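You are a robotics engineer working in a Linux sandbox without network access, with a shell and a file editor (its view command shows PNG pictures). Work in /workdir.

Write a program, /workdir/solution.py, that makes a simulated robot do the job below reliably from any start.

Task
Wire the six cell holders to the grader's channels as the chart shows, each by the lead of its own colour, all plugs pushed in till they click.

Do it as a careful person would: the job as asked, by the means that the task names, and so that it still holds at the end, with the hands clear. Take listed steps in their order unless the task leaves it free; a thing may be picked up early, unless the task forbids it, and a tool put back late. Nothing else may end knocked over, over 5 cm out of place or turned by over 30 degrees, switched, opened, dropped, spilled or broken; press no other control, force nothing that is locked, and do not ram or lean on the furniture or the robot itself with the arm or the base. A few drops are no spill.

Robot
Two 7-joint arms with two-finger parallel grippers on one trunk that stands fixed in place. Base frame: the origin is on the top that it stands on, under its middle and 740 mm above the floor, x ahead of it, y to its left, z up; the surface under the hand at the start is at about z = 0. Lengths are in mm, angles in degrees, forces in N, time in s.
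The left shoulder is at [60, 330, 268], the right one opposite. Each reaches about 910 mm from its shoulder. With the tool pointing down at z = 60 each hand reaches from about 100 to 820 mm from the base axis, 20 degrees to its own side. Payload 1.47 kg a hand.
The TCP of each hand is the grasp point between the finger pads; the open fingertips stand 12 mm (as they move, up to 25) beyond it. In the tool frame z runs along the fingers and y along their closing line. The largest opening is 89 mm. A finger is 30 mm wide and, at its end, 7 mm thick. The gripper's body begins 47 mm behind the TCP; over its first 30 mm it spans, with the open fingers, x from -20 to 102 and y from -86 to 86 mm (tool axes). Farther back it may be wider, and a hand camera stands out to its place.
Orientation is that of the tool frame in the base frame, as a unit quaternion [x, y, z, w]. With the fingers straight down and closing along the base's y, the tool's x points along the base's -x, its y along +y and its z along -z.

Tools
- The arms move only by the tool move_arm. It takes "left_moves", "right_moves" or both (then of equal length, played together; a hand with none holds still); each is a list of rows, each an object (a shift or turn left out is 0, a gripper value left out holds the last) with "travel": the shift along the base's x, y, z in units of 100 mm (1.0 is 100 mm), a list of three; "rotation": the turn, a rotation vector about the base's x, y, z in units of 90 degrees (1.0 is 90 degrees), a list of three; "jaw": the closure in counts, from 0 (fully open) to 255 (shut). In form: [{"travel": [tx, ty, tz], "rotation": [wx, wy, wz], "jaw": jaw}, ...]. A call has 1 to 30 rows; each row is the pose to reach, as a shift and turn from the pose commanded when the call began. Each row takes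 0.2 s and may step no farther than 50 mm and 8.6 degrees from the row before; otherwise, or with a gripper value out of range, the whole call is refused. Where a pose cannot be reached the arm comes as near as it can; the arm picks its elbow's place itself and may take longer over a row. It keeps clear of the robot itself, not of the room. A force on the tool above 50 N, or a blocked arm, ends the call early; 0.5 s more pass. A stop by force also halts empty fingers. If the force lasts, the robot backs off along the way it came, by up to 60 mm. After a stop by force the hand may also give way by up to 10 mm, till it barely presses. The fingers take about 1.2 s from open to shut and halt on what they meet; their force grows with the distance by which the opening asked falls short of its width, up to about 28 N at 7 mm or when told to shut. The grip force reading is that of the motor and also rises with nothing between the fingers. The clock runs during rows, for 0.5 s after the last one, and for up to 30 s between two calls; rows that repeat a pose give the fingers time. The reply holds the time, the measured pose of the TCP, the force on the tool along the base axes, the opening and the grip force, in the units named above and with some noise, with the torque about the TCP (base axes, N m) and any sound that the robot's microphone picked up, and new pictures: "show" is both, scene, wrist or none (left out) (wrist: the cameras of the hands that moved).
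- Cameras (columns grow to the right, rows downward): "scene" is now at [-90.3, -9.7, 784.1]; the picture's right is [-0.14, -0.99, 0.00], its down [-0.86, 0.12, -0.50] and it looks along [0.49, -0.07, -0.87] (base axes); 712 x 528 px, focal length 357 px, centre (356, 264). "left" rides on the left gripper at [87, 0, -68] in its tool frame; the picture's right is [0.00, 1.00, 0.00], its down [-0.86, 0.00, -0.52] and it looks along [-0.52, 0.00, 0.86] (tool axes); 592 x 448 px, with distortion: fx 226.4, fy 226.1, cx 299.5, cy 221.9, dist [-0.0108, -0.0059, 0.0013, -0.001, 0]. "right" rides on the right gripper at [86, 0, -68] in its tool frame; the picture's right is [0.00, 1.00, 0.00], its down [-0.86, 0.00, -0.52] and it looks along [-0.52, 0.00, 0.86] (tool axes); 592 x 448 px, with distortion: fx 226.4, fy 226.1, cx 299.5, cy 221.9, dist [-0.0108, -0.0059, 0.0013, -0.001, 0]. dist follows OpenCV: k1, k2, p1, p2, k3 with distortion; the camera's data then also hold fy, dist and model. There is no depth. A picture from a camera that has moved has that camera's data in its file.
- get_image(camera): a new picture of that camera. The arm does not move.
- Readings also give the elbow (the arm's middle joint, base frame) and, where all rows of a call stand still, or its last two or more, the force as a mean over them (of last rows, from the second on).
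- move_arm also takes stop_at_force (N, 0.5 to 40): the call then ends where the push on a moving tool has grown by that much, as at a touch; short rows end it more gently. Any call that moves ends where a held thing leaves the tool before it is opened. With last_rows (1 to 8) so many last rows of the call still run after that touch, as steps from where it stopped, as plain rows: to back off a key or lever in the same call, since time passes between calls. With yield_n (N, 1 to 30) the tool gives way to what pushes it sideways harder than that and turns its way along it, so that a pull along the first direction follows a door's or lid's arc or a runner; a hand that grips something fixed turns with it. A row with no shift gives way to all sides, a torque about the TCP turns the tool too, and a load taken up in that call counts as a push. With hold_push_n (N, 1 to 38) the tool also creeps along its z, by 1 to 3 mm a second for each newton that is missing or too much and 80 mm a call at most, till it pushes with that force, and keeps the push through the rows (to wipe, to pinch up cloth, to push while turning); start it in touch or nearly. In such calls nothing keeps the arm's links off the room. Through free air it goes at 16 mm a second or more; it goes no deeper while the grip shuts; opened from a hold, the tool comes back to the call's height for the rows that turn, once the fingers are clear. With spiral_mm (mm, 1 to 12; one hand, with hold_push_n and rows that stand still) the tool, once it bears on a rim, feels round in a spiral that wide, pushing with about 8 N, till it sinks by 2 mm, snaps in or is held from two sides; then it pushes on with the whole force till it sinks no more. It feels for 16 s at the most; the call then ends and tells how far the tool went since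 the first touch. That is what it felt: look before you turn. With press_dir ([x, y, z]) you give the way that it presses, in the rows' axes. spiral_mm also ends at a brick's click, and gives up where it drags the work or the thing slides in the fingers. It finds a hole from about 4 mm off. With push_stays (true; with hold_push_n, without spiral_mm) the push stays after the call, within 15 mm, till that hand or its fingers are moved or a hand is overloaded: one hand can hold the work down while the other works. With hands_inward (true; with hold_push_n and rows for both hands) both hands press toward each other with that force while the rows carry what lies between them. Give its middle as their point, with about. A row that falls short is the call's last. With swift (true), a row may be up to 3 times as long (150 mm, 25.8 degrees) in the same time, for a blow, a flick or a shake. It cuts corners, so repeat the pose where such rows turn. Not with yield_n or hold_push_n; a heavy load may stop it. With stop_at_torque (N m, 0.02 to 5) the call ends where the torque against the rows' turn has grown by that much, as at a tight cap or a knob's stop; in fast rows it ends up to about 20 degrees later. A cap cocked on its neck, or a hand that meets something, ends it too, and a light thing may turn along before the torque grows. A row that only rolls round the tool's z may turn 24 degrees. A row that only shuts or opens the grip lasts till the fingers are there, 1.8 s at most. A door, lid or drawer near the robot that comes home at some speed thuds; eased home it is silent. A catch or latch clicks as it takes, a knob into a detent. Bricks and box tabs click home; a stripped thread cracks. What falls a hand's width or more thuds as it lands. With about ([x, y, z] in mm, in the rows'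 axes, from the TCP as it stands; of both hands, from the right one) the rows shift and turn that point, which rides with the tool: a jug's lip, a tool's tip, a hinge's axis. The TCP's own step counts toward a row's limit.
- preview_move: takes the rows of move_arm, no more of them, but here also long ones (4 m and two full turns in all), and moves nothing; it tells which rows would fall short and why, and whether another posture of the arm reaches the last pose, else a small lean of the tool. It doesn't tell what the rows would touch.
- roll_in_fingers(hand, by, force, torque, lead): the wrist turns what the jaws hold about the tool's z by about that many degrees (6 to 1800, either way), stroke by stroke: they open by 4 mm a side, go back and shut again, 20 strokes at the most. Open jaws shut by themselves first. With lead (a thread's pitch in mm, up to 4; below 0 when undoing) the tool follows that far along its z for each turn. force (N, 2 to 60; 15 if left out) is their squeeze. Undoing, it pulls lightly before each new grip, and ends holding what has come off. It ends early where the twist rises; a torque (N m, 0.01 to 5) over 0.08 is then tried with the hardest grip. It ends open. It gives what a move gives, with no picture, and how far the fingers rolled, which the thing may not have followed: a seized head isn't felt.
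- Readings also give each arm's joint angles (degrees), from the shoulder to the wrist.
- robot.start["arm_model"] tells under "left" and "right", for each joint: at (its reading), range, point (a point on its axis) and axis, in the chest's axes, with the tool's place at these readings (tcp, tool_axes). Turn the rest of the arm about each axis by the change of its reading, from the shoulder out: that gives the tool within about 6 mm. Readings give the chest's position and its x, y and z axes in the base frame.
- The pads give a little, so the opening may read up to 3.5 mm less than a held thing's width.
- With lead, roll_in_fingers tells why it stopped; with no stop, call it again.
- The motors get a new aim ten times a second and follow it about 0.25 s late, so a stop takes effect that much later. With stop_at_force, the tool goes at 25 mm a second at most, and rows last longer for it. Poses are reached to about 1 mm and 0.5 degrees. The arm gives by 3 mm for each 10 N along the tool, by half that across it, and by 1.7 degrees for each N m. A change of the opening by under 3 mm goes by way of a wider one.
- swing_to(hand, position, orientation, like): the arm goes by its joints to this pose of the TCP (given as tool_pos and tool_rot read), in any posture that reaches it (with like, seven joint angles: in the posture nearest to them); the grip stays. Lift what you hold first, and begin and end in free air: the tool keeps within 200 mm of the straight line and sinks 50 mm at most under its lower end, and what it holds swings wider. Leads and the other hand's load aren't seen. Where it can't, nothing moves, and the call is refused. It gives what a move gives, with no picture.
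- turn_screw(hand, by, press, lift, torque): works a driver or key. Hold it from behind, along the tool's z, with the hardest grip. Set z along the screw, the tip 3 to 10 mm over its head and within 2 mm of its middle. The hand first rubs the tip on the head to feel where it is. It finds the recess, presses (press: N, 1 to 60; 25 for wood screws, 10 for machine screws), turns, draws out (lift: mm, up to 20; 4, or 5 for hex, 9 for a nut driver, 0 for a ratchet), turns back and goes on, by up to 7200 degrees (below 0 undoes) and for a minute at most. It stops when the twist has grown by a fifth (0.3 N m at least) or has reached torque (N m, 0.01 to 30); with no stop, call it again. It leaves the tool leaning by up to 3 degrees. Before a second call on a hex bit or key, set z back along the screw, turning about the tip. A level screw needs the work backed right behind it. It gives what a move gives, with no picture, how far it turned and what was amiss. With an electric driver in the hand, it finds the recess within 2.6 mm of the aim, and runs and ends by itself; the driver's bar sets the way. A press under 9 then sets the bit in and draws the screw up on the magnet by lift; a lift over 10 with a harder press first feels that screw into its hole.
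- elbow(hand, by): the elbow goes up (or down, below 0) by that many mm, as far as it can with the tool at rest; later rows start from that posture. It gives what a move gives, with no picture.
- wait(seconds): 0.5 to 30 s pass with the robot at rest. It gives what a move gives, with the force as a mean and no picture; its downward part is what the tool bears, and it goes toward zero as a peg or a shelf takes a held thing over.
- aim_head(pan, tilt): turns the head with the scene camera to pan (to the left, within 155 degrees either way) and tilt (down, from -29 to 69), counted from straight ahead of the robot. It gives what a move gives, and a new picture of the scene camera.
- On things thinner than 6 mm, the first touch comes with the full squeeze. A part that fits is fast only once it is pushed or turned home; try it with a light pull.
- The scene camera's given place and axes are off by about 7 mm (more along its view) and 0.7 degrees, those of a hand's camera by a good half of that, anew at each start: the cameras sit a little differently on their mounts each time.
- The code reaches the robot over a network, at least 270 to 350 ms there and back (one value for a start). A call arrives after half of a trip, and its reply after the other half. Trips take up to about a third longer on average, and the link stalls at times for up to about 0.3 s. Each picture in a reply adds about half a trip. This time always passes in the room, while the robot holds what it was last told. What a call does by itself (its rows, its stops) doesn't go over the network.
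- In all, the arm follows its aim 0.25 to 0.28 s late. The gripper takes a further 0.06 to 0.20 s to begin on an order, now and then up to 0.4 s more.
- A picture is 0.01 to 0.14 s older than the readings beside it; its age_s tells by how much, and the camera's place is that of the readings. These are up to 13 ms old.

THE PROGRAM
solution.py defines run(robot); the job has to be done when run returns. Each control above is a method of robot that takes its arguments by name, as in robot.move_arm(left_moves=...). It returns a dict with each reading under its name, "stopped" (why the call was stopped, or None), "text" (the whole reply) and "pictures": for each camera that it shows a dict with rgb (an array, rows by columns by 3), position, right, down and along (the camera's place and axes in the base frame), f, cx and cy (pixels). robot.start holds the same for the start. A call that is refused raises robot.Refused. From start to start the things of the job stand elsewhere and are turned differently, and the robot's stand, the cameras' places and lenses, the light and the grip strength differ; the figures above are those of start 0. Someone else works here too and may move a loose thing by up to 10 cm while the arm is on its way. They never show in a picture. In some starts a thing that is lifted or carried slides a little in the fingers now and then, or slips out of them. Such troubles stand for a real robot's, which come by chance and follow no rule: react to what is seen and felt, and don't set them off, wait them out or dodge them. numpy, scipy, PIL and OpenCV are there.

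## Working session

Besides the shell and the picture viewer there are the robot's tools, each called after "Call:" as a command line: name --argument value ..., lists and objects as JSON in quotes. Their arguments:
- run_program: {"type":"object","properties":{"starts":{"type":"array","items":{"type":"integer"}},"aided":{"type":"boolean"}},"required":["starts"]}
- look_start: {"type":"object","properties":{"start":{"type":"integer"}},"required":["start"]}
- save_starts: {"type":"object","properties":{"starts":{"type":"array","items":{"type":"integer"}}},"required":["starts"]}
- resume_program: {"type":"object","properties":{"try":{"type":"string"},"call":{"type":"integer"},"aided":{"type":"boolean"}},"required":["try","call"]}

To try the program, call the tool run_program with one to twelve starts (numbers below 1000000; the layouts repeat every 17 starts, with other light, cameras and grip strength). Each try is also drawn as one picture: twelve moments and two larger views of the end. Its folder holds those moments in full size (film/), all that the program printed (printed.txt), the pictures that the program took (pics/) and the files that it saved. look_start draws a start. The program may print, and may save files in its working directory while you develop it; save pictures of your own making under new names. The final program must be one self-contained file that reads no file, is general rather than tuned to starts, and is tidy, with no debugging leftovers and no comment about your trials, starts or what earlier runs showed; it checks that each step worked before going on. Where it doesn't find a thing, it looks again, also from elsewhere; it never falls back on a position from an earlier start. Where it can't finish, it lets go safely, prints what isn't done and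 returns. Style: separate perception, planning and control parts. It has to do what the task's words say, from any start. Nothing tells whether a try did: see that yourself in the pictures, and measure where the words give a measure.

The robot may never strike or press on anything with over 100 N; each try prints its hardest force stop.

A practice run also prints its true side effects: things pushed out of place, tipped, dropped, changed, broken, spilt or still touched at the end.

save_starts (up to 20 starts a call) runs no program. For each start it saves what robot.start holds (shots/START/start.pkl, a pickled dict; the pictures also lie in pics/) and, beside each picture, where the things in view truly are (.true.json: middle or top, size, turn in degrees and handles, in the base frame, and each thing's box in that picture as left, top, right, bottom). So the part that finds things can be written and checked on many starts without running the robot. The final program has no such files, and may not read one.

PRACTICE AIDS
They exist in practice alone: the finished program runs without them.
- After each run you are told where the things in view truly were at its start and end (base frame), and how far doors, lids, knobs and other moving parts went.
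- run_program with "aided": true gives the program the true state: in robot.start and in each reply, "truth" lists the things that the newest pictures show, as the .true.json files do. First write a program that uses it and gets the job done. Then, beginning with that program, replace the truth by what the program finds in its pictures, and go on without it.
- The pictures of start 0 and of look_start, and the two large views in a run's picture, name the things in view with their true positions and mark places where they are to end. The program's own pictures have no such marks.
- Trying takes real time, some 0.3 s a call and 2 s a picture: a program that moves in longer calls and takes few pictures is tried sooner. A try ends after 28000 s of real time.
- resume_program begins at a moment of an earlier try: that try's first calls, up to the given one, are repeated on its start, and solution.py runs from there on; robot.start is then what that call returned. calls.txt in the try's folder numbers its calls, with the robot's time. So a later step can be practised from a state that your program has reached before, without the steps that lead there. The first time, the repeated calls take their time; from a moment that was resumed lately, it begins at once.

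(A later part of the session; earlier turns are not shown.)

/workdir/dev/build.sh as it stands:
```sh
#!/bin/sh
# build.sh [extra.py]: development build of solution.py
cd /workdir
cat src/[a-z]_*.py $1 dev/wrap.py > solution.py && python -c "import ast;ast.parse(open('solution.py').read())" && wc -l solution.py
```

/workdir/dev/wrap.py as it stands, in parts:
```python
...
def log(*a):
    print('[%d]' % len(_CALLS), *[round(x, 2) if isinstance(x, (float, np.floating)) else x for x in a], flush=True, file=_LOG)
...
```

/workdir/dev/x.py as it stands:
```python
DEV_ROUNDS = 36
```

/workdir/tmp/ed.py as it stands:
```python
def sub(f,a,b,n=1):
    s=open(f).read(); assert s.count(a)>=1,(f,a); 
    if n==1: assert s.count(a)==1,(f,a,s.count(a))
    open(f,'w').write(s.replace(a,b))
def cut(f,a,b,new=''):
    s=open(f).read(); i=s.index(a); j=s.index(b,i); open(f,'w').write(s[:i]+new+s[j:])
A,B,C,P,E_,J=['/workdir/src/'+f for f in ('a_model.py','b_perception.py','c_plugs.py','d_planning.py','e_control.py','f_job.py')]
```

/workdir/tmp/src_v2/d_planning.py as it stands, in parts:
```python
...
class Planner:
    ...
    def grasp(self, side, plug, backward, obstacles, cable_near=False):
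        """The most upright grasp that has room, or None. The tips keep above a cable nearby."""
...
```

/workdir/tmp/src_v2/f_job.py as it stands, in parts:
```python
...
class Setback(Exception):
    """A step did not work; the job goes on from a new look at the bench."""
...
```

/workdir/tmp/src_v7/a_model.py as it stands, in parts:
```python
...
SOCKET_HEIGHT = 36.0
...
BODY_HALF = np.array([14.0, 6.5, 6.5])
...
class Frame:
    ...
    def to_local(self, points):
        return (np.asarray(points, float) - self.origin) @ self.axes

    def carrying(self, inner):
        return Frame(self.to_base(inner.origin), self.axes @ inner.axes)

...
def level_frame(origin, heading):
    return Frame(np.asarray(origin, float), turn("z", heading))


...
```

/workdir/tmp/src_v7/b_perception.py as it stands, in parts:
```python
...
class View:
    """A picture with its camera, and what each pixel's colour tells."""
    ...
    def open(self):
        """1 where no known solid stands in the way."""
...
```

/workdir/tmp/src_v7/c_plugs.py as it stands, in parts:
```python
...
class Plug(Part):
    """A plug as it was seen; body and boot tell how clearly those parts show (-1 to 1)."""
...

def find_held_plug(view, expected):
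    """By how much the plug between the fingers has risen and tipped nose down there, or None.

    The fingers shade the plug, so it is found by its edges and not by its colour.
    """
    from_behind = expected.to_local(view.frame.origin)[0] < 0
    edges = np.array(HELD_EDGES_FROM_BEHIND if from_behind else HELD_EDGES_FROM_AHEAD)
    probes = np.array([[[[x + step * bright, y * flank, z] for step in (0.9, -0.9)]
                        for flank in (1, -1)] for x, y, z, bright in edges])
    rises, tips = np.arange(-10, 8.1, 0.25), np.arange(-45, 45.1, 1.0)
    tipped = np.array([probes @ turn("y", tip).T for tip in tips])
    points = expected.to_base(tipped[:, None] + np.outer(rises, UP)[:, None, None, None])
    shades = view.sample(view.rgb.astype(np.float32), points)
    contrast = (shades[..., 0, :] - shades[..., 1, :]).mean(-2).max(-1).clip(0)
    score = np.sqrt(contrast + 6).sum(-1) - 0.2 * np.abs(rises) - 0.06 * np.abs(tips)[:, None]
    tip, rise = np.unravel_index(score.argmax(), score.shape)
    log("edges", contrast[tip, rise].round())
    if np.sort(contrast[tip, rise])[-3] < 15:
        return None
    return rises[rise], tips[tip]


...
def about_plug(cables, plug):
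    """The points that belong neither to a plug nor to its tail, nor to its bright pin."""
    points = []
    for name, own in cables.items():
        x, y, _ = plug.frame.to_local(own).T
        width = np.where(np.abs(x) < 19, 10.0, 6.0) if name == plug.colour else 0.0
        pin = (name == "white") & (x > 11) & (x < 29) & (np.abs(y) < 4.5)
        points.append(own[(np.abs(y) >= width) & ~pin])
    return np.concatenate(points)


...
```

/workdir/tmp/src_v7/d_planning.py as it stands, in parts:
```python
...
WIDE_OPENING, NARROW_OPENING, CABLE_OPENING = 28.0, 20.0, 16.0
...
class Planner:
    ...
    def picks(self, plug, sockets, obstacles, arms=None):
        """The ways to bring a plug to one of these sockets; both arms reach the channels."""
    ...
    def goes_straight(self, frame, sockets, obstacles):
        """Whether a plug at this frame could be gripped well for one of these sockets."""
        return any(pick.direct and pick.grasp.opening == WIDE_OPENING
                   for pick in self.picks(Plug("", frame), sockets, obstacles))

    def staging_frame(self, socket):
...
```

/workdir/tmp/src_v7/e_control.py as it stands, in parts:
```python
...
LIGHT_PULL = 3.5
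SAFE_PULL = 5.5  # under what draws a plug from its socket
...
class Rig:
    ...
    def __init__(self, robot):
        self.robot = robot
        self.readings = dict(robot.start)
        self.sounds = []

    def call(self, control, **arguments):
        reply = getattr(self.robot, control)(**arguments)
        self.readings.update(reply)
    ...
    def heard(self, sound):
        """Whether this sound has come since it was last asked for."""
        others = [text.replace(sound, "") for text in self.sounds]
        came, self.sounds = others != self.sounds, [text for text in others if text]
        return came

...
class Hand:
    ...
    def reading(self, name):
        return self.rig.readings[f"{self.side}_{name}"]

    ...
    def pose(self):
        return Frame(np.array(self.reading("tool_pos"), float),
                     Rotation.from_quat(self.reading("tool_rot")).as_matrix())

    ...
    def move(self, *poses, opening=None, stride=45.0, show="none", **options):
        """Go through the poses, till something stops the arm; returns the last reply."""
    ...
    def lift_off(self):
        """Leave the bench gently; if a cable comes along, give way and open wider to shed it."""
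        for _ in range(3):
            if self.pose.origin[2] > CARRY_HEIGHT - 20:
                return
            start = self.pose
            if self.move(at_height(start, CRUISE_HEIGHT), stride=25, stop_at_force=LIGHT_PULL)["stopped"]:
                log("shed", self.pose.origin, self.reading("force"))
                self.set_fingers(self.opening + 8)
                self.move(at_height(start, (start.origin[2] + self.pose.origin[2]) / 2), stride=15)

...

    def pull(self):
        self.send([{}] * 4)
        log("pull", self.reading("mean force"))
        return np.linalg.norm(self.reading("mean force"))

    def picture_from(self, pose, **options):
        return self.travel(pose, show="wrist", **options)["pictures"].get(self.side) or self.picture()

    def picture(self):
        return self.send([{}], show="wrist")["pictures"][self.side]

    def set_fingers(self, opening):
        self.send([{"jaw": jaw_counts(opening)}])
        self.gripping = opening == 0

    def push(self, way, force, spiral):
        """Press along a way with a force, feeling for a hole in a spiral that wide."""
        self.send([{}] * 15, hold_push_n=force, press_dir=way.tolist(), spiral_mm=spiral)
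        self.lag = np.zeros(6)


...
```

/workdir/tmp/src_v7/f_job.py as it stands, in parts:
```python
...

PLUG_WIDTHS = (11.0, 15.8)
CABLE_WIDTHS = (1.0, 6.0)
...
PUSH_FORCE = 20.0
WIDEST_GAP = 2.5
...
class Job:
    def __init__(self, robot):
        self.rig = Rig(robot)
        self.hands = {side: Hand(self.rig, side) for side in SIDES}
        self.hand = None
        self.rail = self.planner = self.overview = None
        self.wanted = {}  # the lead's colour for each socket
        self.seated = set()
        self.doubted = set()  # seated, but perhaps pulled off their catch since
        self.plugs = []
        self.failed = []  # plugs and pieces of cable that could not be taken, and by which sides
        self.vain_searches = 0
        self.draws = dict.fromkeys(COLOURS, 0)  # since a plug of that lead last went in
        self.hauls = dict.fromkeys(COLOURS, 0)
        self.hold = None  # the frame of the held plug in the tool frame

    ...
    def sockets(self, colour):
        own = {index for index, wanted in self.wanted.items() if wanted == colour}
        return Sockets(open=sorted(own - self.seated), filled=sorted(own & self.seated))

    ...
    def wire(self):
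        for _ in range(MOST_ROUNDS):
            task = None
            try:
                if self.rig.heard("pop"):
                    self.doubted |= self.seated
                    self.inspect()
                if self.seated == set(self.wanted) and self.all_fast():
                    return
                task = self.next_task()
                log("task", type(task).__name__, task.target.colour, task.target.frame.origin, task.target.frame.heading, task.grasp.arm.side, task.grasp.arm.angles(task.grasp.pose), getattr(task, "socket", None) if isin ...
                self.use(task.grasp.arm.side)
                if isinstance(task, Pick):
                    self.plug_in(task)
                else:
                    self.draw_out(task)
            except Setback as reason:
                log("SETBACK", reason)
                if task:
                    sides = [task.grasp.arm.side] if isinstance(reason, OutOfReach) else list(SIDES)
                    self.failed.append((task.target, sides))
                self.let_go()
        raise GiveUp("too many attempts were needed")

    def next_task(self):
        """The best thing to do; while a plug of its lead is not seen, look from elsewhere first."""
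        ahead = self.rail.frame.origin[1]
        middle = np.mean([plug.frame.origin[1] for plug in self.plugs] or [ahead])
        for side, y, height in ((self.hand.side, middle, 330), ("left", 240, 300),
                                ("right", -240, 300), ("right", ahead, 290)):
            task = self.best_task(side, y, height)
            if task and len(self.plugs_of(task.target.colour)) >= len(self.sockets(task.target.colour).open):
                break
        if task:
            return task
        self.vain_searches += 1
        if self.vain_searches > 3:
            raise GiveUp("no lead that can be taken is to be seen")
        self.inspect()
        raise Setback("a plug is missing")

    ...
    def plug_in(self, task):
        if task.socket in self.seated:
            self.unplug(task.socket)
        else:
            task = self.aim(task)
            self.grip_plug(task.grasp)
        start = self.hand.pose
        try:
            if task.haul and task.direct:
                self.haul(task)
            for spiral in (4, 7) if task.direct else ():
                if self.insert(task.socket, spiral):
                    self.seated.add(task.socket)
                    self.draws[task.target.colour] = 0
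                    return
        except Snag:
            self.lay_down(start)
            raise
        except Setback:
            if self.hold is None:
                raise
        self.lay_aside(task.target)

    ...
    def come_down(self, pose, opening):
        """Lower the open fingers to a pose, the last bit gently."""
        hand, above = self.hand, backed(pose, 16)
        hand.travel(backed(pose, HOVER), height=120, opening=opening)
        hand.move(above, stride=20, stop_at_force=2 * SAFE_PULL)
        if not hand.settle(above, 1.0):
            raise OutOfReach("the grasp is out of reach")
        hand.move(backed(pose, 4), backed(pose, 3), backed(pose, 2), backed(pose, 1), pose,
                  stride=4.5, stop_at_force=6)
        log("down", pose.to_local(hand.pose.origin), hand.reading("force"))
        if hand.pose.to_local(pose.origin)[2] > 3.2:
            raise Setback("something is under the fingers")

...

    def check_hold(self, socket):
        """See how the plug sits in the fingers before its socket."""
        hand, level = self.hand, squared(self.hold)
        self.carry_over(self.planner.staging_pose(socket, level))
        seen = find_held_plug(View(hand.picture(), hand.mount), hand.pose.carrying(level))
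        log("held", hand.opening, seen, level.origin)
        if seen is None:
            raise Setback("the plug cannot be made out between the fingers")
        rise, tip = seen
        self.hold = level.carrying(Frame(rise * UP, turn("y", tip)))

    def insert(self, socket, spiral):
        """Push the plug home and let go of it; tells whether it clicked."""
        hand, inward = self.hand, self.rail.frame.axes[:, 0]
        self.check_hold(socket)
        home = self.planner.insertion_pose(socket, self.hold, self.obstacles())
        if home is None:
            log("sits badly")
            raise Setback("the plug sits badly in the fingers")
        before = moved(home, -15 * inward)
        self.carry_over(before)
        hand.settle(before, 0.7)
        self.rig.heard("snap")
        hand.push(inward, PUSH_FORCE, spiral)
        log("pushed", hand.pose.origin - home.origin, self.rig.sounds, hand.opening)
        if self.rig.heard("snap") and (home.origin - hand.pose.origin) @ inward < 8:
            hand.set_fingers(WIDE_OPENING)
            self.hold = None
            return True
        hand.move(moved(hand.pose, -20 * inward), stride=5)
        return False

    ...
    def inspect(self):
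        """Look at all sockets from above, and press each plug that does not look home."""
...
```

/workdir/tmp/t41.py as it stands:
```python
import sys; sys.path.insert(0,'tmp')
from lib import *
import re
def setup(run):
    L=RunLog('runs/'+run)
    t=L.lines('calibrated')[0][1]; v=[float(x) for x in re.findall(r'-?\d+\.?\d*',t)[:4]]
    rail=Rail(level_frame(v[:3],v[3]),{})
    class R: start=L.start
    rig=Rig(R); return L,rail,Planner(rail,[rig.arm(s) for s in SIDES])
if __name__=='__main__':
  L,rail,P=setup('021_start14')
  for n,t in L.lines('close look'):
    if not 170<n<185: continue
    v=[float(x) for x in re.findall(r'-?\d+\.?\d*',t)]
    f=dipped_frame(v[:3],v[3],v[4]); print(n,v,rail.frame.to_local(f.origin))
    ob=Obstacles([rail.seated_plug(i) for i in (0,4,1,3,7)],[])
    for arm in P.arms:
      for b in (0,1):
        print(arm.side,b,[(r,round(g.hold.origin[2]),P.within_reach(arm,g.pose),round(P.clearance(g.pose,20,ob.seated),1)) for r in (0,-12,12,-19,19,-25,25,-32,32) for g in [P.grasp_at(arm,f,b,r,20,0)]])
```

```bash
cd /workdir; cat > tmp/e60.py <<'E'
exec(open('/workdir/tmp/ed.py').read())
# held plug
sub(C,'''def find_held_plug(view, expected):
    """By how much the plug between the fingers has risen and tipped nose down there, or None.
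''','''def find_held_plug(view, expected, widely):
    """By how much the plug between the fingers has risen and tipped nose down there.
''')
sub(C,'''    rises, tips = np.arange(-10, 8.1, 0.25), np.arange(-45, 45.1, 1.0)
''','''    rises = np.arange(-10, 8.1, 0.25) if widely else np.arange(-6, 3.1, 0.25)
    tips = np.arange(-45, 45.1) if widely else np.arange(-8, 16.1)
''')
sub(C,'0.2 * np.abs(rises) -','0.2 * np.abs(rises + 1) -')
sub(C,'''    if np.sort(contrast[tip, rise])[-3] < 15:
        return None
''','')
sub(C,'''    """The points that belong neither to a plug nor to its tail, nor to its bright pin."""
    points = []
    for name, own in cables.items():
        x, y, _ = plug.frame.to_local(own).T
        width = np.where(np.abs(x) < 19, 10.0, 6.0) if name == plug.colour else 0.0
        pin = (name == "white") & (x > 11) & (x < 29) & (np.abs(y) < 4.5)
        points.append(own[(np.abs(y) >= width) & ~pin])
''','''    """The points that belong neither to a plug nor to its tail, nor to its bright pin."""
    points = []
    for name, own in cables.items():
        x, y, z = plug.frame.to_local(own).T
        overhead = np.abs(z + BODY_HALF[2] - SOCKET_HEIGHT) < 7
        itself = (name == plug.colour) & (np.abs(y) < np.where(np.abs(x) < 19, 10, 6)) & ~overhead
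        pin = (name == "white") & (x > 11) & (x < 29) & (np.abs(y) < 4.5)
        points.append(own[~itself & ~pin])
''')
# planning
sub(P,'''        """Whether a plug at this frame could be gripped well for one of these sockets."""
        return any(pick.direct and pick.grasp.opening == WIDE_OPENING
                   for pick in self.picks(Plug("", frame), sockets, obstacles))
''','''        """Whether a plug laid at this frame could be gripped well for one of these sockets, even
        if its cable turns it somewhat."""
        return all(any(pick.direct and pick.grasp.opening == WIDE_OPENING for pick in
                       self.picks(Plug("", level_frame(frame.origin, frame.heading + twist)), sockets, obstacles))
                   for twist in (30, -30))
''')
# control
sub(E_,'''        self.sounds = []

    def call''','''        self.sounds = []
        self.hardest_tug = 0.0

    def call''')
sub(E_,'''        log("pull", self.reading("mean force"))
        return np.linalg.norm(self.reading("mean force"))
''','''        log("pull", self.reading("mean force"))
        pull = np.linalg.norm(self.reading("mean force"))
        self.rig.hardest_tug = max(self.rig.hardest_tug, pull)
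        return pull

    def is_loaded(self, force):
        return np.linalg.norm(self.reading("force")) > force and self.pull() > force
''')
sub(E_,'''    def pull(self):
''','''    def pull(self):
        """The mean force on the hand at rest."""
''')
sub(E_,'''                log("shed", self.pose.origin, self.reading("force"))
''','''                log("shed", self.pose.origin, self.reading("force"))
                self.pull()
''')
# job
sub(J,'PLUG_WIDTHS = (11.0, 15.8)','PLUG_WIDTHS = (11.0, 19.2)  # up to the diagonal, as a twisted cable may stand it on an edge')
sub(J,'''        self.doubted = set()  # seated, but perhaps pulled off their catch since''','''        self.doubted = set()  # seated, but perhaps pulled out a little since''')
sub(J,'''                if self.rig.heard("pop"):
                    self.doubted |= self.seated
                    self.inspect()
                if self.seated''','''                self.take_stock()
                if self.seated''')
sub(J,'''    def next_task(self):''','''    def take_stock(self):
        """A tug on a cable may have loosened any plug; a pop tells that one has come off its catch."""
        popped = self.rig.heard("pop")
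        if popped or self.rig.hardest_tug > LIGHT_PULL - 0.5:
            self.doubted |= self.seated
        self.rig.hardest_tug = 0.0
        if popped:
            self.inspect()

    def next_task(self):''')
sub(J,'''            for spiral in (4, 7) if task.direct else ():
                if self.insert(task.socket, spiral):''','''            for again in (False, True) if task.direct else ():
                if self.insert(task.socket, again):''')
sub(J,'''        hand.move(above, stride=20, stop_at_force=2 * SAFE_PULL)
''','''        hand.move(above, stride=20, stop_at_force=2 * SAFE_PULL)
        if hand.is_loaded(1.9):
            raise Setback("a taut cable is in the fingers' way")
''')
sub(J,'''    def check_hold(self, socket):''','''    def check_hold(self, socket, widely):''')
sub(J,'''        seen = find_held_plug(View(hand.picture(), hand.mount), hand.pose.carrying(level))
        log("held", hand.opening, seen, level.origin)
        if seen is None:
            raise Setback("the plug cannot be made out between the fingers")
        rise, tip = seen
''','''        rise, tip = find_held_plug(View(hand.picture(), hand.mount), hand.pose.carrying(level), widely)
        log("held", hand.opening, (float(rise), float(tip)), level.origin)
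''')
sub(J,'''    def insert(self, socket, spiral):
        """Push the plug home and let go of it; tells whether it clicked."""''','''    def insert(self, socket, again):
        """Push the plug home and let go of it; tells whether it clicked.

        The second time, both the look at the plug and the feeling for the hole go wider.
        """''')
sub(J,'self.check_hold(socket)','self.check_hold(socket, widely=again)')
sub(J,'hand.push(inward, PUSH_FORCE, spiral)','hand.push(inward, PUSH_FORCE, 7 if again else 4)')
E
python tmp/e60.py; grep -n "def press" -A32 src/f_job.py
```

```text
466:    def press(self, socket, gap=0.0):
467-        """Feel whether a socket has its plug, and push that home."""
468-        inward = self.rail.frame.axes[:, 0]
469-        grasp = self.planner.pressing_grasp(socket)
470-        hand, pose = self.use(grasp.arm.side), moved(grasp.pose, -gap * inward)
471-        self.come_down(pose, grasp.opening)
472-        hand.set_fingers(0)
473-        gripped = hand.opening > PLUG_WIDTHS[0]
474-        if gripped:
475-            hand.push(inward, PUSH_FORCE, 1)
476-        log("pressed", socket, gap, hand.opening, hand.pose.origin - grasp.pose.origin, self.rig.sounds)
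477-        hand.set_fingers(WIDE_OPENING)
478-        self.doubted.discard(socket)
479-        (self.seated.add if gripped else self.seated.discard)(socket)
480-
481-    def all_fast(self):
482-        for socket in sorted(self.doubted & self.seated):
483-            self.press(socket)
484-        self.inspect()
485-        return self.seated == set(self.wanted) and "pop" not in "".join(self.rig.sounds)
486-
487-    def finish(self):
488-        if self.hand:
489-            self.let_go()
490-            self.hand.travel(parking_pose(self.hand.side), height=160)
491-
492-    def left_to_do(self):
493-        names = [f"the {colour} plug of "
494-                 + (f"channel {CHANNELS.index(index) + 1}" if index in CHANNELS else "its holder")
495-                 for index, colour in sorted(self.wanted.items())
496-                 if index not in self.seated - self.doubted]
497-        return ", ".join(names) or ("the last check" if self.wanted else "all of the wiring")
498-
```

```bash
cd /workdir; cat > tmp/e61.py <<'E'
exec(open('/workdir/tmp/ed.py').read())
sub(J,'''        self.come_down(pose, grasp.opening)
        hand.set_fingers(0)
        gripped''','''        try:
            self.come_down(pose, grasp.opening)
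        except Setback as reason:
            log("note not pressed", socket, reason)
            (self.doubted.add if gap > WIDEST_GAP else self.doubted.discard)(socket)
            return
        hand.set_fingers(0)
        gripped''')
sub(J,'''        """Feel whether a socket has its plug, and push that home."""''','''        """Feel whether a socket has its plug, and push that home.

        Where a cable keeps the fingers off, the gap that was seen has to tell.
        """''')
sub(J,'''        return self.seated == set(self.wanted) and "pop" not in "".join(self.rig.sounds)''',
'''        return self.seated - self.doubted == set(self.wanted) and "pop" not in "".join(self.rig.sounds)''')
sub(J,'''                 for index, colour in sorted(self.wanted.items())
                 if index not in self.seated - self.doubted]
        return ", ".join(names) or ("the last check" if self.wanted else "all of the wiring")''',
'''                 for index, colour in sorted(self.wanted.items()) if index not in self.seated]
        return ", ".join(names) or ("making sure that all plugs are home" if self.wanted else "the wiring")''')
E
python tmp/e61.py; echo "DEV_ROUNDS = 45" > dev/x.py; dev/build.sh dev/x.py; cat tmp/dry.py | head -60; time python tmp/dry.py 1 | tail -20
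```

```text
2118 solution.py
# kinematic dry run with stubbed perception: catches coding errors only
import sys; sys.path.insert(0,'tmp')
import lib
from lib import *
import random
import t41
L,RAIL,_=t41.setup('021_start0'); RAIL.holder_colours=dict(zip(HOLDERS,['red','white','blue','yellow','green','purple'])); L.rail=RAIL; L.mounts={'left':np.zeros(6),'right':np.zeros(6)}
PIC=loadpic('shots/0/pics/000_right')
class Refused(Exception): pass
class Fake:
    Refused=Refused
    def __init__(s,seed):
        s.start=L.start; s.st={k:v for k,v in L.start.items()}; s.rng=random.Random(seed); s.n=0; s.cable=False
    def rep(s,side=None,show='none',**k):
        r=dict(s.st); r.update(stopped=None,heard=None,pictures={side:PIC} if show!='none' else {}); r.update(k); s.n+=1; return r
    def swing_to(s,**k): json.dumps(k); return s.rep()
    def get_image(s,camera): return s.rep()
    def aim_head(s,pan,tilt): return s.rep('scene','scene')
    def move_arm(s,show='none',**k):
        side='left' if 'left_moves' in k else 'right'; rows=k[side+'_moves']; assert 1<=len(rows)<=30
        json.dumps(k)
        pt,pr=np.zeros(3),Rotation.identity()
        for r in rows:
            t=np.array(r.get('travel',[0,0,0]))*100; R=Rotation.from_rotvec(np.array(r.get('rotation',[0,0,0]))*90,degrees=True)
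            if np.linalg.norm(t-pt)>50 or np.degrees((R*pr.inv()).magnitude())>8.6: raise AssertionError('step %s %s'%(t-pt,np.degrees((R*pr.inv()).magnitude())))
            pt,pr=t,R
            if 'jaw' in r:
                w=89*(1-r['jaw']/255)
                s.st[side+'_width']=w if w>1 else (3.0 if s.cable else 13.0)
        p=np.array(s.st[side+'_tool_pos'])+pt; extra={}
        if 'hold_push_n' in k:
            p=p+14*np.array(k['press_dir']); extra['heard']='a snap' if s.rng.random()<.8 else None
        s.st[side+'_tool_pos']=p.tolist(); s.st[side+'_tool_rot']=(pr*Rotation.from_quat(s.st[side+'_tool_rot'])).as_quat().tolist()
        s.st[side+'_mean force']=[0,0,s.rng.choice([0,2,3,5])]
        if k.get('stop_at_force')==3.5 and s.rng.random()<.06: extra['stopped']='force'
        if s.rng.random()<.003: extra['heard']='a pop'
        return s.rep(side,show,**extra)
lib.find_rail=lambda v:L.rail; lib.read_chart=lambda v,r:['white','red','yellow','blue','green','purple']
lib.snap_rail=lambda v,r:r; lib.calibrate=lambda s,r:(r,L.mounts,{'left':20,'right':20})
allp=find_plugs(View(PIC,None,RAIL.solids()),L.rail,COLOURS); print(len(allp))
lib.dev_look=lambda j:print('haul')
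lib.find_plugs=lambda v,r,c:[replace(p) for p in allp if p.colour in c and random.random()<.7]
lib.fit_plug=lambda v,c,p,b,r:min((q for q in allp if q.colour==c),key=lambda q:np.linalg.norm(q.frame.origin-p)); lib.find_held_plug=lambda v,e:(0.,2.)
def fc(v,around,b):
    g=plane_grid([40,1.5,0],[0,-1,0],[-1,0,0],(3,80),1.5).reshape(-1,3)
    own=around.to_base(g)*[1,1,0]+[0,0,b+1.8]
    cr=around.carrying(level_frame([random.uniform(-20,60),0,0],random.uniform(0,180))).to_base(g)*[1,1,0]+[0,0,b+14]
    d={c:np.zeros((0,3)) for c in COLOURS}; d[JOB[0].cur]=own; d['red' if JOB[0].cur!='red' else 'blue']=cr
    return d
lib.find_cables=fc
ol=Job.look_closely
def lc(s,t): s.cur=t.target.colour; return ol(s,t)
Job.look_closely=lc
lib.socket_gap=lambda v,r,i,c:(0.5 if random.random()<.9 else 3.) if i in JOB[0].seated else None
JOB=[None]
oi=Job.__init__
def init(s,r): oi(s,r); JOB[0]=s
Job.__init__=init
od=Job.draw_out
def dr(s,t):
12Traceback (most recent call last):
  File "/workdir/tmp/dry.py", line 66, in <module>
    r=Fake(seed); random.seed(seed); lib.run(r); print(r.n,'calls')
                                     ~~~~~~~^^^
  File "<string>", line 2072, in run
  File "<string>", line 1684, in wire
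  File "<string>", line 1805, in plug_in
  File "<string>", line 1934, in insert
  File "<string>", line 1924, in check_hold
TypeError: <lambda>() takes 2 positional arguments but 3 were given

real	0m4.233s
user	0m4.327s
sys	0m0.112s
```

```bash
cd /workdir; sed -i 's/lambda v,e:(0.,2.)/lambda v,e,w:(0.,2.)/' tmp/dry.py; time python tmp/dry.py 2 | tail -20
```

```text
haul
haul
haul
All six leads are plugged in as the chart shows.
769 calls
haul
haul
drew
drew
haul
drew
drew
drew
haul
haul
drew
drew
haul
All six leads are plugged in as the chart shows.
936 calls
real	2m9.420s
user	2m4.072s
sys	0m5.692s
```

Call:
run_program --starts '[37,39,42,45,47,49,44,36,40,38,43,41]' --aided true

```text
start 37: the program ran to its end; ended at 1053 s after 352 calls; force stops 0; side effects: none; picture: runs/024_start37/film.png
truly, at the start (base frame, mm): red lead middle [404.0, 106.0, 3.0]; red plug middle [370.0, -25.0, 7.0], turned 40.0 degrees; red plug middle [404.0, -46.0, 7.0], turned 77.0 degrees; white lead middle [307.0, -230.0, 3.0]; white plug middle [282.0, -83.0, 7.0], turned 114.0 degrees; white plug middle [322.0, -81.0, 7.0], turned 60.0 degrees; blue lead middle [110.0, 77.0, 3.0]; blue plug middle [180.0, -55.0, 7.0], turned 127.0 degrees; blue plug middle [213.0, -32.0, 7.0], turned 94.0 degrees; yellow lead middle [393.0, -288.0, 3.0]; yellow plug middle [362.0, -141.0, 7.0], turned 94.0 degrees; yellow plug middle [402.0, -138.0, 7.0], turned 49.0 degrees; green lead middle [258.0, 158.0, 3.0]; green plug middle [271.0, 9.0, 7.0], turned 116.0 degrees; green plug middle [310.0, 18.0, 7.0], turned 73.0 degrees; purple lead middle [200.0, -283.0, 3.0]
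truly, at the end (base frame, mm): red lead middle [369.0, 136.0, 17.0]; red plug middle [430.0, 10.0, 36.0], turned 61.0 degrees; red plug middle [431.0, 263.0, 36.0], turned 96.0 degrees; white lead middle [309.0, 136.0, 14.0]; white plug middle [430.0, 53.0, 36.0], turned 64.0 degrees; white plug middle [431.0, 194.0, 36.0], turned 46.0 degrees; blue lead middle [325.0, 48.0, 26.0]; blue plug middle [431.0, 125.0, 36.0], turned -90.0 degrees; blue plug middle [431.0, -76.0, 36.0], turned -90.0 degrees; yellow lead middle [325.0, -171.0, 21.0]; yellow plug middle [431.0, -34.0, 36.0], turned 89.0 degrees; yellow plug middle [430.0, -235.0, 36.0], turned -162.0 degrees; green lead middle [311.0, -219.0, 18.0]; green plug middle [431.0, -120.0, 36.0], turned 120.0 degrees; green plug middle [431.0, -304.0, 36.0], turned 2.0 degrees; purple lead middle [322.0, -265.0, 15.0]
All six leads are plugged in as the chart shows.
real 1849 cpu 100 calls 352 clock 1053.1

start 39: the program ran to its end; ended at 1384 s after 455 calls; force stops 0; side effects: none; picture: runs/024_start39/film.png
truly, at the start (base frame, mm): red lead middle [373.0, 94.0, 6.0]; red plug middle [375.0, -42.0, 7.0], turned -140.0 degrees; red plug middle [414.0, -48.0, 7.0], turned 58.0 degrees; white lead middle [250.0, -196.0, 4.0]; white plug middle [224.0, -50.0, 7.0], turned 74.0 degrees; white plug middle [264.0, -49.0, 7.0], turned 101.0 degrees; blue lead middle [284.0, 166.0, 3.0]; blue plug middle [195.0, 45.0, 7.0], turned -14.0 degrees; blue plug middle [230.0, 26.0, 7.0], turned -62.0 degrees; yellow lead middle [343.0, -340.0, 3.0]; yellow plug middle [351.0, -190.0, 7.0], turned 78.0 degrees; yellow plug middle [391.0, -198.0, 7.0], turned 34.0 degrees; green lead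 middle [348.0, 215.0, 3.0]; green plug middle [304.0, 73.0, 7.0], turned -132.0 degrees; green plug middle [343.0, 66.0, 7.0], turned 60.0 degrees; purple lead middle [203.0, -339.0, 3.0]
truly, at the end (base frame, mm): red lead middle [392.0, 145.0, 25.0]; red plug middle [431.0, 10.0, 36.0], turned -122.0 degrees; red plug middle [431.0, 263.0, 36.0], turned 91.0 degrees; white lead middle [347.0, 32.0, 27.0]; white plug middle [431.0, 193.0, 36.0], turned -162.0 degrees; white plug middle [430.0, 52.0, 37.0], turned 169.0 degrees; blue lead middle [309.0, 50.0, 15.0]; blue plug middle [431.0, -77.0, 36.0], turned 89.0 degrees; blue plug middle [430.0, 125.0, 37.0], turned -89.0 degrees; yellow lead middle [293.0, -150.0, 17.0]; yellow plug middle [430.0, -34.0, 36.0], turned 144.0 degrees; yellow plug middle [430.0, -235.0, 36.0], turned -155.0 degrees; green lead middle [343.0, -144.0, 26.0]; green plug middle [431.0, -120.0, 36.0], turned 92.0 degrees; green plug middle [431.0, -304.0, 36.0], turned -90.0 degrees; purple lead middle [296.0, -259.0, 14.0]
All six leads are plugged in as the chart shows.
real 2508 cpu 126 calls 455 clock 1384.0

start 42: the program ran to its end; ended at 1061 s after 341 calls; force stops 0; side effects: none; picture: runs/024_start42/film.png
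truly, at the start (base frame, mm): red lead middle [401.0, 100.0, 3.0]; red plug middle [352.0, -37.0, 7.0], turned 68.0 degrees; red plug middle [389.0, -50.0, 7.0], turned 68.0 degrees; white lead middle [302.0, -301.0, 3.0]; white plug middle [284.0, -152.0, 7.0], turned 164.0 degrees; white plug middle [324.0, -154.0, 7.0], turned -71.0 degrees; blue lead middle [299.0, 105.0, 3.0]; blue plug middle [254.0, -38.0, 7.0], turned 73.0 degrees; blue plug middle [293.0, -44.0, 7.0], turned 88.0 degrees; yellow lead middle [348.0, -267.0, 4.0]; yellow plug middle [355.0, -120.0, 7.0], turned 146.0 degrees; yellow plug middle [394.0, -123.0, 7.0], turned 151.0 degrees; green lead middle [357.0, 276.0, 3.0]; green plug middle [301.0, 145.0, 7.0], turned -96.0 degrees; green plug middle [350.0, 118.0, 7.0], turned -52.0 degrees; purple lead middle [263.0, -346.0, 4.0]
truly, at the end (base frame, mm): red lead middle [394.0, 101.0, 29.0]; red plug middle [430.0, 11.0, 36.0], turned 24.0 degrees; red plug middle [431.0, 263.0, 37.0], turned 57.0 degrees; white lead middle [348.0, 102.0, 26.0]; white plug middle [430.0, 53.0, 36.0], turned 27.0 degrees; white plug middle [430.0, 193.0, 36.0], turned 53.0 degrees; blue lead middle [337.0, 65.0, 24.0]; blue plug middle [430.0, -75.0, 36.0], turned -83.0 degrees; blue plug middle [430.0, 125.0, 37.0], turned 30.0 degrees; yellow lead middle [299.0, -158.0, 14.0]; yellow plug middle [430.0, -34.0, 37.0], turned 170.0 degrees; yellow plug middle [430.0, -235.0, 37.0], turned 141.0 degrees; green lead middle [312.0, -214.0, 15.0]; green plug middle [431.0, -120.0, 36.0], turned -108.0 degrees; green plug middle [430.0, -304.0, 35.0], turned -166.0 degrees; purple lead middle [312.0, -272.0, 14.0]
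All six leads are plugged in as the chart shows.
real 1957 cpu 100 calls 341 clock 1060.8

start 45: the program ran to its end; ended at 838 s after 287 calls; force stops 0; side effects: none; picture: runs/024_start45/film.png
truly, at the start (base frame, mm): red lead middle [318.0, 42.0, 3.0]; red plug middle [372.0, -98.0, 7.0], turned 125.0 degrees; red plug middle [407.0, -78.0, 7.0], turned -15.0 degrees; white lead middle [300.0, -273.0, 3.0]; white plug middle [272.0, -124.0, 7.0], turned 107.0 degrees; white plug middle [312.0, -127.0, 7.0], turned 84.0 degrees; blue lead middle [182.0, 161.0, 3.0]; blue plug middle [170.0, 12.0, 7.0], turned 87.0 degrees; blue plug middle [210.0, 14.0, 7.0], turned 87.0 degrees; yellow lead middle [395.0, -368.0, 3.0]; yellow plug middle [352.0, -225.0, 7.0], turned 98.0 degrees; yellow plug middle [391.0, -219.0, 7.0], turned 54.0 degrees; green lead middle [256.0, 207.0, 3.0]; green plug middle [295.0, 62.0, 7.0], turned -67.0 degrees; green plug middle [333.0, 78.0, 7.0], turned 117.0 degrees; purple lead middle [210.0, -371.0, 3.0]
truly, at the end (base frame, mm): red lead middle [335.0, 87.0, 18.0]; red plug middle [431.0, 213.0, 37.0], turned 30.0 degrees; red plug middle [430.0, -41.0, 37.0], turned 64.0 degrees; white lead middle [313.0, 80.0, 17.0]; white plug middle [431.0, 144.0, 36.0], turned -10.0 degrees; white plug middle [430.0, 3.0, 36.0], turned 112.0 degrees; blue lead middle [291.0, -23.0, 17.0]; blue plug middle [431.0, -126.0, 36.0], turned 75.0 degrees; blue plug middle [430.0, 75.0, 37.0], turned 26.0 degrees; yellow lead middle [317.0, -241.0, 18.0]; yellow plug middle [431.0, -84.0, 36.0], turned -83.0 degrees; yellow plug middle [431.0, -285.0, 36.0], turned 103.0 degrees; green lead middle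 [294.0, -264.0, 11.0]; green plug middle [430.0, -354.0, 36.0], turned 68.0 degrees; green plug middle [430.0, -170.0, 36.0], turned -40.0 degrees; purple lead middle [361.0, -348.0, 26.0]
All six leads are plugged in as the chart shows.
real 1571 cpu 82 calls 287 clock 838.2

start 47: the program ran to its end; ended at 1101 s after 345 calls; force stops 0; side effects: none; picture: runs/024_start47/film.png
truly, at the start (base frame, mm): red lead middle [394.0, 159.0, 3.0]; red plug middle [377.0, 10.0, 7.0], turned 112.0 degrees; red plug middle [417.0, 11.0, 7.0], turned 85.0 degrees; white lead middle [268.0, -308.0, 3.0]; white plug middle [286.0, -157.0, 7.0], turned -124.0 degrees; white plug middle [324.0, -170.0, 7.0], turned 22.0 degrees; blue lead middle [284.0, 191.0, 3.0]; blue plug middle [208.0, 62.0, 7.0], turned 69.0 degrees; blue plug middle [245.0, 46.0, 7.0], turned 36.0 degrees; yellow lead middle [346.0, -321.0, 3.0]; yellow plug middle [367.0, -173.0, 7.0], turned 74.0 degrees; yellow plug middle [405.0, -184.0, 7.0], turned 29.0 degrees; green lead middle [333.0, 117.0, 3.0]; green plug middle [295.0, -28.0, 7.0], turned 96.0 degrees; green plug middle [335.0, -32.0, 7.0], turned 53.0 degrees; purple lead middle [230.0, -265.0, 3.0]
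truly, at the end (base frame, mm): red lead middle [309.0, 56.0, 21.0]; red plug middle [430.0, -41.0, 36.0], turned 76.0 degrees; red plug middle [431.0, 213.0, 36.0], turned 92.0 degrees; white lead middle [323.0, 14.0, 26.0]; white plug middle [430.0, 2.0, 36.0], turned -166.0 degrees; white plug middle [431.0, 143.0, 36.0], turned 87.0 degrees; blue lead middle [292.0, -25.0, 21.0]; blue plug middle [431.0, -127.0, 36.0], turned 22.0 degrees; blue plug middle [430.0, 75.0, 37.0], turned 40.0 degrees; yellow lead middle [339.0, -239.0, 28.0]; yellow plug middle [431.0, -84.0, 36.0], turned 32.0 degrees; yellow plug middle [431.0, -285.0, 36.0], turned -30.0 degrees; green lead middle [357.0, -187.0, 29.0]; green plug middle [430.0, -354.0, 35.0], turned 84.0 degrees; green plug middle [430.0, -169.0, 36.0], turned -150.0 degrees; purple lead middle [336.0, -310.0, 34.0]
All six leads are plugged in as the chart shows.
real 2063 cpu 103 calls 345 clock 1101.3

start 49: the program ran to its end; ended at 1022 s after 319 calls; force stops 0; side effects: none; picture: runs/024_start49/film.png
truly, at the start (base frame, mm): red lead middle [387.0, 97.0, 3.0]; red plug middle [362.0, -50.0, 7.0], turned 170.0 degrees; red plug middle [402.0, -52.0, 7.0], turned 134.0 degrees; white lead middle [282.0, -186.0, 3.0]; white plug middle [248.0, -38.0, 7.0], turned 102.0 degrees; white plug middle [288.0, -44.0, 7.0], turned 72.0 degrees; blue lead middle [186.0, 226.0, 3.0]; blue plug middle [183.0, 76.0, 7.0], turned 98.0 degrees; blue plug middle [222.0, 81.0, 7.0], turned 64.0 degrees; yellow lead middle [397.0, -343.0, 3.0]; yellow plug middle [371.0, -206.0, 7.0], turned 138.0 degrees; yellow plug middle [408.0, -192.0, 7.0], turned 84.0 degrees; green lead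 middle [373.0, 165.0, 3.0]; green plug middle [337.0, 20.0, 7.0], turned 96.0 degrees; green plug middle [377.0, 16.0, 7.0], turned 53.0 degrees; purple lead middle [235.0, -301.0, 3.0]
truly, at the end (base frame, mm): red lead middle [349.0, 141.0, 29.0]; red plug middle [430.0, 11.0, 36.0], turned 81.0 degrees; red plug middle [431.0, 263.0, 36.0], turned 83.0 degrees; white lead middle [316.0, 113.0, 31.0]; white plug middle [430.0, 53.0, 36.0], turned 106.0 degrees; white plug middle [430.0, 194.0, 36.0], turned -121.0 degrees; blue lead middle [292.0, 29.0, 23.0]; blue plug middle [430.0, -76.0, 36.0], turned 23.0 degrees; blue plug middle [430.0, 125.0, 37.0], turned -1.0 degrees; yellow lead middle [292.0, -127.0, 16.0]; yellow plug middle [431.0, -34.0, 36.0], turned -145.0 degrees; yellow plug middle [430.0, -235.0, 37.0], turned -150.0 degrees; green lead middle [357.0, -145.0, 23.0]; green plug middle [431.0, -120.0, 36.0], turned 116.0 degrees; green plug middle [431.0, -304.0, 36.0], turned -92.0 degrees; purple lead middle [341.0, -294.0, 19.0]
All six leads are plugged in as the chart shows.
real 1885 cpu 103 calls 319 clock 1021.7

start 44: the program ran to its end; ended at 794 s after 259 calls; force stops 0; side effects: none; picture: runs/024_start44/film.png
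truly, at the start (base frame, mm): red lead middle [372.0, 156.0, 3.0]; red plug middle [335.0, 10.0, 7.0], turned 88.0 degrees; red plug middle [375.0, 6.0, 7.0], turned 69.0 degrees; white lead middle [162.0, -125.0, 3.0]; white plug middle [237.0, 5.0, 7.0], turned 74.0 degrees; white plug middle [268.0, -20.0, 7.0], turned 20.0 degrees; blue lead middle [195.0, 272.0, 3.0]; blue plug middle [190.0, 122.0, 7.0], turned 97.0 degrees; blue plug middle [230.0, 126.0, 7.0], turned 64.0 degrees; yellow lead middle [390.0, -248.0, 3.0]; yellow plug middle [369.0, -103.0, 7.0], turned 107.0 degrees; yellow plug middle [409.0, -97.0, 7.0], turned 74.0 degrees; green lead middle [331.0, 230.0, 3.0]; green plug middle [275.0, 91.0, 7.0], turned 86.0 degrees; green plug middle [314.0, 81.0, 7.0], turned 59.0 degrees; purple lead middle [242.0, -286.0, 3.0]
truly, at the end (base frame, mm): red lead middle [367.0, 194.0, 20.0]; red plug middle [430.0, 59.0, 37.0], turned 34.0 degrees; red plug middle [431.0, 313.0, 36.0], turned 70.0 degrees; white lead middle [311.0, 191.0, 15.0]; white plug middle [430.0, 103.0, 36.0], turned -72.0 degrees; white plug middle [431.0, 244.0, 36.0], turned -119.0 degrees; blue lead middle [292.0, 71.0, 17.0]; blue plug middle [430.0, -27.0, 37.0], turned 34.0 degrees; blue plug middle [430.0, 175.0, 37.0], turned 14.0 degrees; yellow lead middle [293.0, -101.0, 16.0]; yellow plug middle [430.0, 16.0, 36.0], turned 173.0 degrees; yellow plug middle [431.0, -185.0, 36.0], turned 95.0 degrees; green lead middle [290.0, -159.0, 17.0]; green plug middle [430.0, -254.0, 37.0], turned -22.0 degrees; green plug middle [431.0, -70.0, 36.0], turned 39.0 degrees; purple lead middle [341.0, -250.0, 19.0]
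All six leads are plugged in as the chart shows.
real 1364 cpu 80 calls 259 clock 794.1

start 36: the program ran to its end; ended at 900 s after 298 calls; force stops 0; side effects: none; picture: runs/024_start36/film.png
truly, at the start (base frame, mm): red lead middle [396.0, 172.0, 3.0]; red plug middle [373.0, 31.0, 7.0], turned -72.0 degrees; red plug middle [411.0, 21.0, 7.0], turned 96.0 degrees; white lead middle [382.0, -203.0, 3.0]; white plug middle [301.0, -83.0, 7.0], turned 123.0 degrees; white plug middle [333.0, -60.0, 7.0], turned 127.0 degrees; blue lead middle [310.0, 130.0, 3.0]; blue plug middle [213.0, 15.0, 7.0], turned 63.0 degrees; blue plug middle [247.0, -6.0, 7.0], turned -7.0 degrees; yellow lead middle [409.0, -296.0, 4.0]; yellow plug middle [363.0, -161.0, 7.0], turned 111.0 degrees; yellow plug middle [400.0, -145.0, 7.0], turned 128.0 degrees; green lead middle [289.0, 231.0, 3.0]; green plug middle [279.0, 83.0, 7.0], turned -78.0 degrees; green plug middle [324.0, 85.0, 7.0], turned -57.0 degrees; purple lead middle [301.0, -290.0, 3.0]
truly, at the end (base frame, mm): red lead middle [357.0, 165.0, 20.0]; red plug middle [431.0, 263.0, 36.0], turned 9.0 degrees; red plug middle [430.0, 10.0, 37.0], turned 74.0 degrees; white lead middle [337.0, 54.0, 17.0]; white plug middle [430.0, 52.0, 37.0], turned -166.0 degrees; white plug middle [430.0, 194.0, 37.0], turned -173.0 degrees; blue lead middle [356.0, 59.0, 28.0]; blue plug middle [430.0, 125.0, 37.0], turned 33.0 degrees; blue plug middle [430.0, -76.0, 37.0], turned 5.0 degrees; yellow lead middle [297.0, -142.0, 20.0]; yellow plug middle [430.0, -34.0, 36.0], turned -97.0 degrees; yellow plug middle [431.0, -235.0, 36.0], turned 91.0 degrees; green lead middle [334.0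, -159.0, 23.0]; green plug middle [430.0, -120.0, 36.0], turned 73.0 degrees; green plug middle [430.0, -302.0, 36.0], turned -79.0 degrees; purple lead middle [351.0, -300.0, 21.0]
All six leads are plugged in as the chart shows.
real 1625 cpu 93 calls 298 clock 900.0

start 40: the program ran to its end; ended at 850 s after 266 calls; force stops 0; side effects: none; picture: runs/024_start40/film.png
truly, at the start (base frame, mm): red lead middle [370.0, 75.0, 4.0]; red plug middle [310.0, -61.0, 7.0], turned 31.0 degrees; red plug middle [349.0, -56.0, 7.0], turned 87.0 degrees; white lead middle [294.0, -299.0, 4.0]; white plug middle [280.0, -150.0, 7.0], turned 55.0 degrees; white plug middle [320.0, -151.0, 7.0], turned -117.0 degrees; blue lead middle [276.0, 152.0, 4.0]; blue plug middle [199.0, 23.0, 7.0], turned -79.0 degrees; blue plug middle [235.0, 9.0, 7.0], turned 72.0 degrees; yellow lead middle [381.0, -281.0, 3.0]; yellow plug middle [362.0, -132.0, 7.0], turned 89.0 degrees; yellow plug middle [402.0, -133.0, 7.0], turned 44.0 degrees; green lead middle [255.0, 169.0, 4.0]; green plug middle [307.0, 30.0, 7.0], turned -60.0 degrees; green plug middle [343.0, 47.0, 7.0], turned 173.0 degrees; purple lead middle [259.0, -281.0, 4.0]
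truly, at the end (base frame, mm): red lead middle [382.0, 147.0, 17.0]; red plug middle [431.0, 263.0, 36.0], turned 34.0 degrees; red plug middle [430.0, 9.0, 37.0], turned 32.0 degrees; white lead middle [326.0, 110.0, 15.0]; white plug middle [430.0, 54.0, 36.0], turned 92.0 degrees; white plug middle [430.0, 194.0, 36.0], turned -157.0 degrees; blue lead middle [379.0, -13.0, 26.0]; blue plug middle [431.0, 125.0, 36.0], turned 88.0 degrees; blue plug middle [430.0, -76.0, 37.0], turned -40.0 degrees; yellow lead middle [357.0, -212.0, 33.0]; yellow plug middle [430.0, -34.0, 36.0], turned 30.0 degrees; yellow plug middle [431.0, -235.0, 36.0], turned -27.0 degrees; green lead middle [328.0, -147.0, 18.0]; green plug middle [430.0, -304.0, 36.0], turned -52.0 degrees; green plug middle [431.0, -119.0, 36.0], turned 86.0 degrees; purple lead middle [317.0, -274.0, 16.0]
All six leads are plugged in as the chart shows.
real 1699 cpu 84 calls 266 clock 849.7

start 38: the program ran to its end; ended at 2041 s after 604 calls; force stops 1, the hardest at 50 N; side effects: none; picture: runs/024_start38/film.png
truly, at the start (base frame, mm): red lead middle [323.0, -13.0, 3.0]; red plug middle [260.0, -149.0, 7.0], turned 66.0 degrees; red plug middle [299.0, -155.0, 7.0], turned 89.0 degrees; white lead middle [267.0, -410.0, 8.0]; white plug middle [245.0, -254.0, 7.0], turned -6.0 degrees; white plug middle [288.0, -270.0, 7.0], turned -79.0 degrees; blue lead middle [174.0, 17.0, 3.0]; blue plug middle [121.0, -123.0, 7.0], turned 72.0 degrees; blue plug middle [160.0, -133.0, 7.0], turned 162.0 degrees; yellow lead middle [311.0, -402.0, 12.0]; yellow plug middle [328.0, -256.0, 7.0], turned 173.0 degrees; yellow plug middle [368.0, -263.0, 7.0], turned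 167.0 degrees; green lead middle [181.0, 64.0, 5.0]; green plug middle [259.0, -60.0, 7.0], turned -51.0 degrees; green plug middle [293.0, -39.0, 7.0], turned 130.0 degrees; purple lead middle [251.0, -331.0, 5.0]
truly, at the end (base frame, mm): red lead middle [250.0, 39.0, 14.0]; red plug middle [381.0, -91.0, 36.0], turned -42.0 degrees; red plug middle [381.0, 163.0, 36.0], turned -95.0 degrees; white lead middle [290.0, -49.0, 13.0]; white plug middle [381.0, 94.0, 36.0], turned -75.0 degrees; white plug middle [381.0, -48.0, 36.0], turned 121.0 degrees; blue lead middle [242.0, -78.0, 13.0]; blue plug middle [381.0, -176.0, 36.0], turned 27.0 degrees; blue plug middle [381.0, 25.0, 36.0], turned -121.0 degrees; yellow lead middle [260.0, -227.0, 13.0]; yellow plug middle [381.0, -335.0, 36.0], turned -168.0 degrees; yellow plug middle [381.0, -134.0, 36.0], turned -172.0 degrees; green lead middle [255.0, -319.0, 13.0]; green plug middle [381.0, -220.0, 36.0], turned -84.0 degrees; green plug middle [381.0, -404.0, 36.0], turned 90.0 degrees; purple lead middle [293.0, -322.0, 30.0]
All six leads are plugged in as the chart shows.
real 3885 cpu 159 calls 604 clock 2040.4

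start 43: the program ran to its end; ended at 1105 s after 375 calls; force stops 0; side effects: none; picture: runs/024_start43/film.png
truly, at the start (base frame, mm): red lead middle [390.0, 146.0, 3.0]; red plug middle [363.0, 4.0, 7.0], turned 90.0 degrees; red plug middle [402.0, -5.0, 7.0], turned 85.0 degrees; white lead middle [340.0, -179.0, 3.0]; white plug middle [245.0, -64.0, 7.0], turned 149.0 degrees; white plug middle [279.0, -43.0, 7.0], turned 77.0 degrees; blue lead middle [271.0, 146.0, 3.0]; blue plug middle [173.0, 32.0, 7.0], turned 122.0 degrees; blue plug middle [207.0, 10.0, 7.0], turned 133.0 degrees; yellow lead middle [401.0, -236.0, 4.0]; yellow plug middle [372.0, -98.0, 7.0], turned 109.0 degrees; yellow plug middle [410.0, -84.0, 7.0], turned 84.0 degrees; green lead middle [295.0, 240.0, 4.0]; green plug middle [287.0, 89.0, 7.0], turned -85.0 degrees; green plug middle [329.0, 95.0, 7.0], turned 122.0 degrees; purple lead middle [266.0, -349.0, 3.0]
truly, at the end (base frame, mm): red lead middle [359.0, 164.0, 21.0]; red plug middle [431.0, 263.0, 36.0], turned 35.0 degrees; red plug middle [430.0, 9.0, 37.0], turned 45.0 degrees; white lead middle [312.0, 123.0, 23.0]; white plug middle [430.0, 52.0, 36.0], turned 120.0 degrees; white plug middle [429.0, 194.0, 37.0], turned 13.0 degrees; blue lead middle [338.0, 48.0, 25.0]; blue plug middle [430.0, -76.0, 37.0], turned 22.0 degrees; blue plug middle [430.0, 125.0, 37.0], turned 14.0 degrees; yellow lead middle [344.0, -152.0, 22.0]; yellow plug middle [430.0, -34.0, 37.0], turned 127.0 degrees; yellow plug middle [430.0, -235.0, 37.0], turned 104.0 degrees; green lead middle [308.0, -184.0, 20.0]; green plug middle [430.0, -304.0, 36.0], turned -99.0 degrees; green plug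 middle [430.0, -121.0, 36.0], turned -78.0 degrees; purple lead middle [346.0, -305.0, 17.0]
All six leads are plugged in as the chart shows.
real 2082 cpu 117 calls 375 clock 1104.6

start 41: the program ran to its end; ended at 1748 s after 530 calls; force stops 0; side effects: none; picture: runs/024_start41/film.png
truly, at the start (base frame, mm): red lead middle [279.0, 9.0, 3.0]; red plug middle [246.0, -134.0, 7.0], turned 79.0 degrees; red plug middle [286.0, -139.0, 7.0], turned 52.0 degrees; white lead middle [309.0, -394.0, 4.0]; white plug middle [239.0, -261.0, 7.0], turned 21.0 degrees; white plug middle [274.0, -250.0, 7.0], turned 2.0 degrees; blue lead middle [127.0, 30.0, 3.0]; blue plug middle [162.0, -116.0, 7.0], turned 113.0 degrees; blue plug middle [200.0, -102.0, 7.0], turned 79.0 degrees; yellow lead middle [329.0, -357.0, 4.0]; yellow plug middle [317.0, -214.0, 7.0], turned -72.0 degrees; yellow plug middle [358.0, -205.0, 7.0], turned 111.0 degrees; green lead middle [299.0, 109.0, 3.0]; green plug middle [299.0, -41.0, 7.0], turned 117.0 degrees; green plug middle [338.0, -36.0, 7.0], turned 68.0 degrees; purple lead middle [192.0, -354.0, 3.0]
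truly, at the end (base frame, mm): red lead middle [270.0, 35.0, 18.0]; red plug middle [381.0, 163.0, 36.0], turned 67.0 degrees; red plug middle [381.0, -91.0, 36.0], turned -41.0 degrees; white lead middle [280.0, -32.0, 21.0]; white plug middle [381.0, 94.0, 36.0], turned -90.0 degrees; white plug middle [381.0, -47.0, 36.0], turned 132.0 degrees; blue lead middle [244.0, -72.0, 11.0]; blue plug middle [381.0, -177.0, 36.0], turned 83.0 degrees; blue plug middle [381.0, 25.0, 36.0], turned 96.0 degrees; yellow lead middle [278.0, -285.0, 14.0]; yellow plug middle [381.0, -134.0, 36.0], turned 45.0 degrees; yellow plug middle [381.0, -335.0, 36.0], turned 146.0 degrees; green lead middle [299.0, -232.0, 25.0]; green plug middle [381.0, -219.0, 36.0], turned -147.0 degrees; green plug middle [381.0, -404.0, 36.0], turned -90.0 degrees; purple lead middle [259.0, -364.0, 17.0]
All six leads are plugged in as the chart shows.
real 3330 cpu 125 calls 530 clock 1747.7
```

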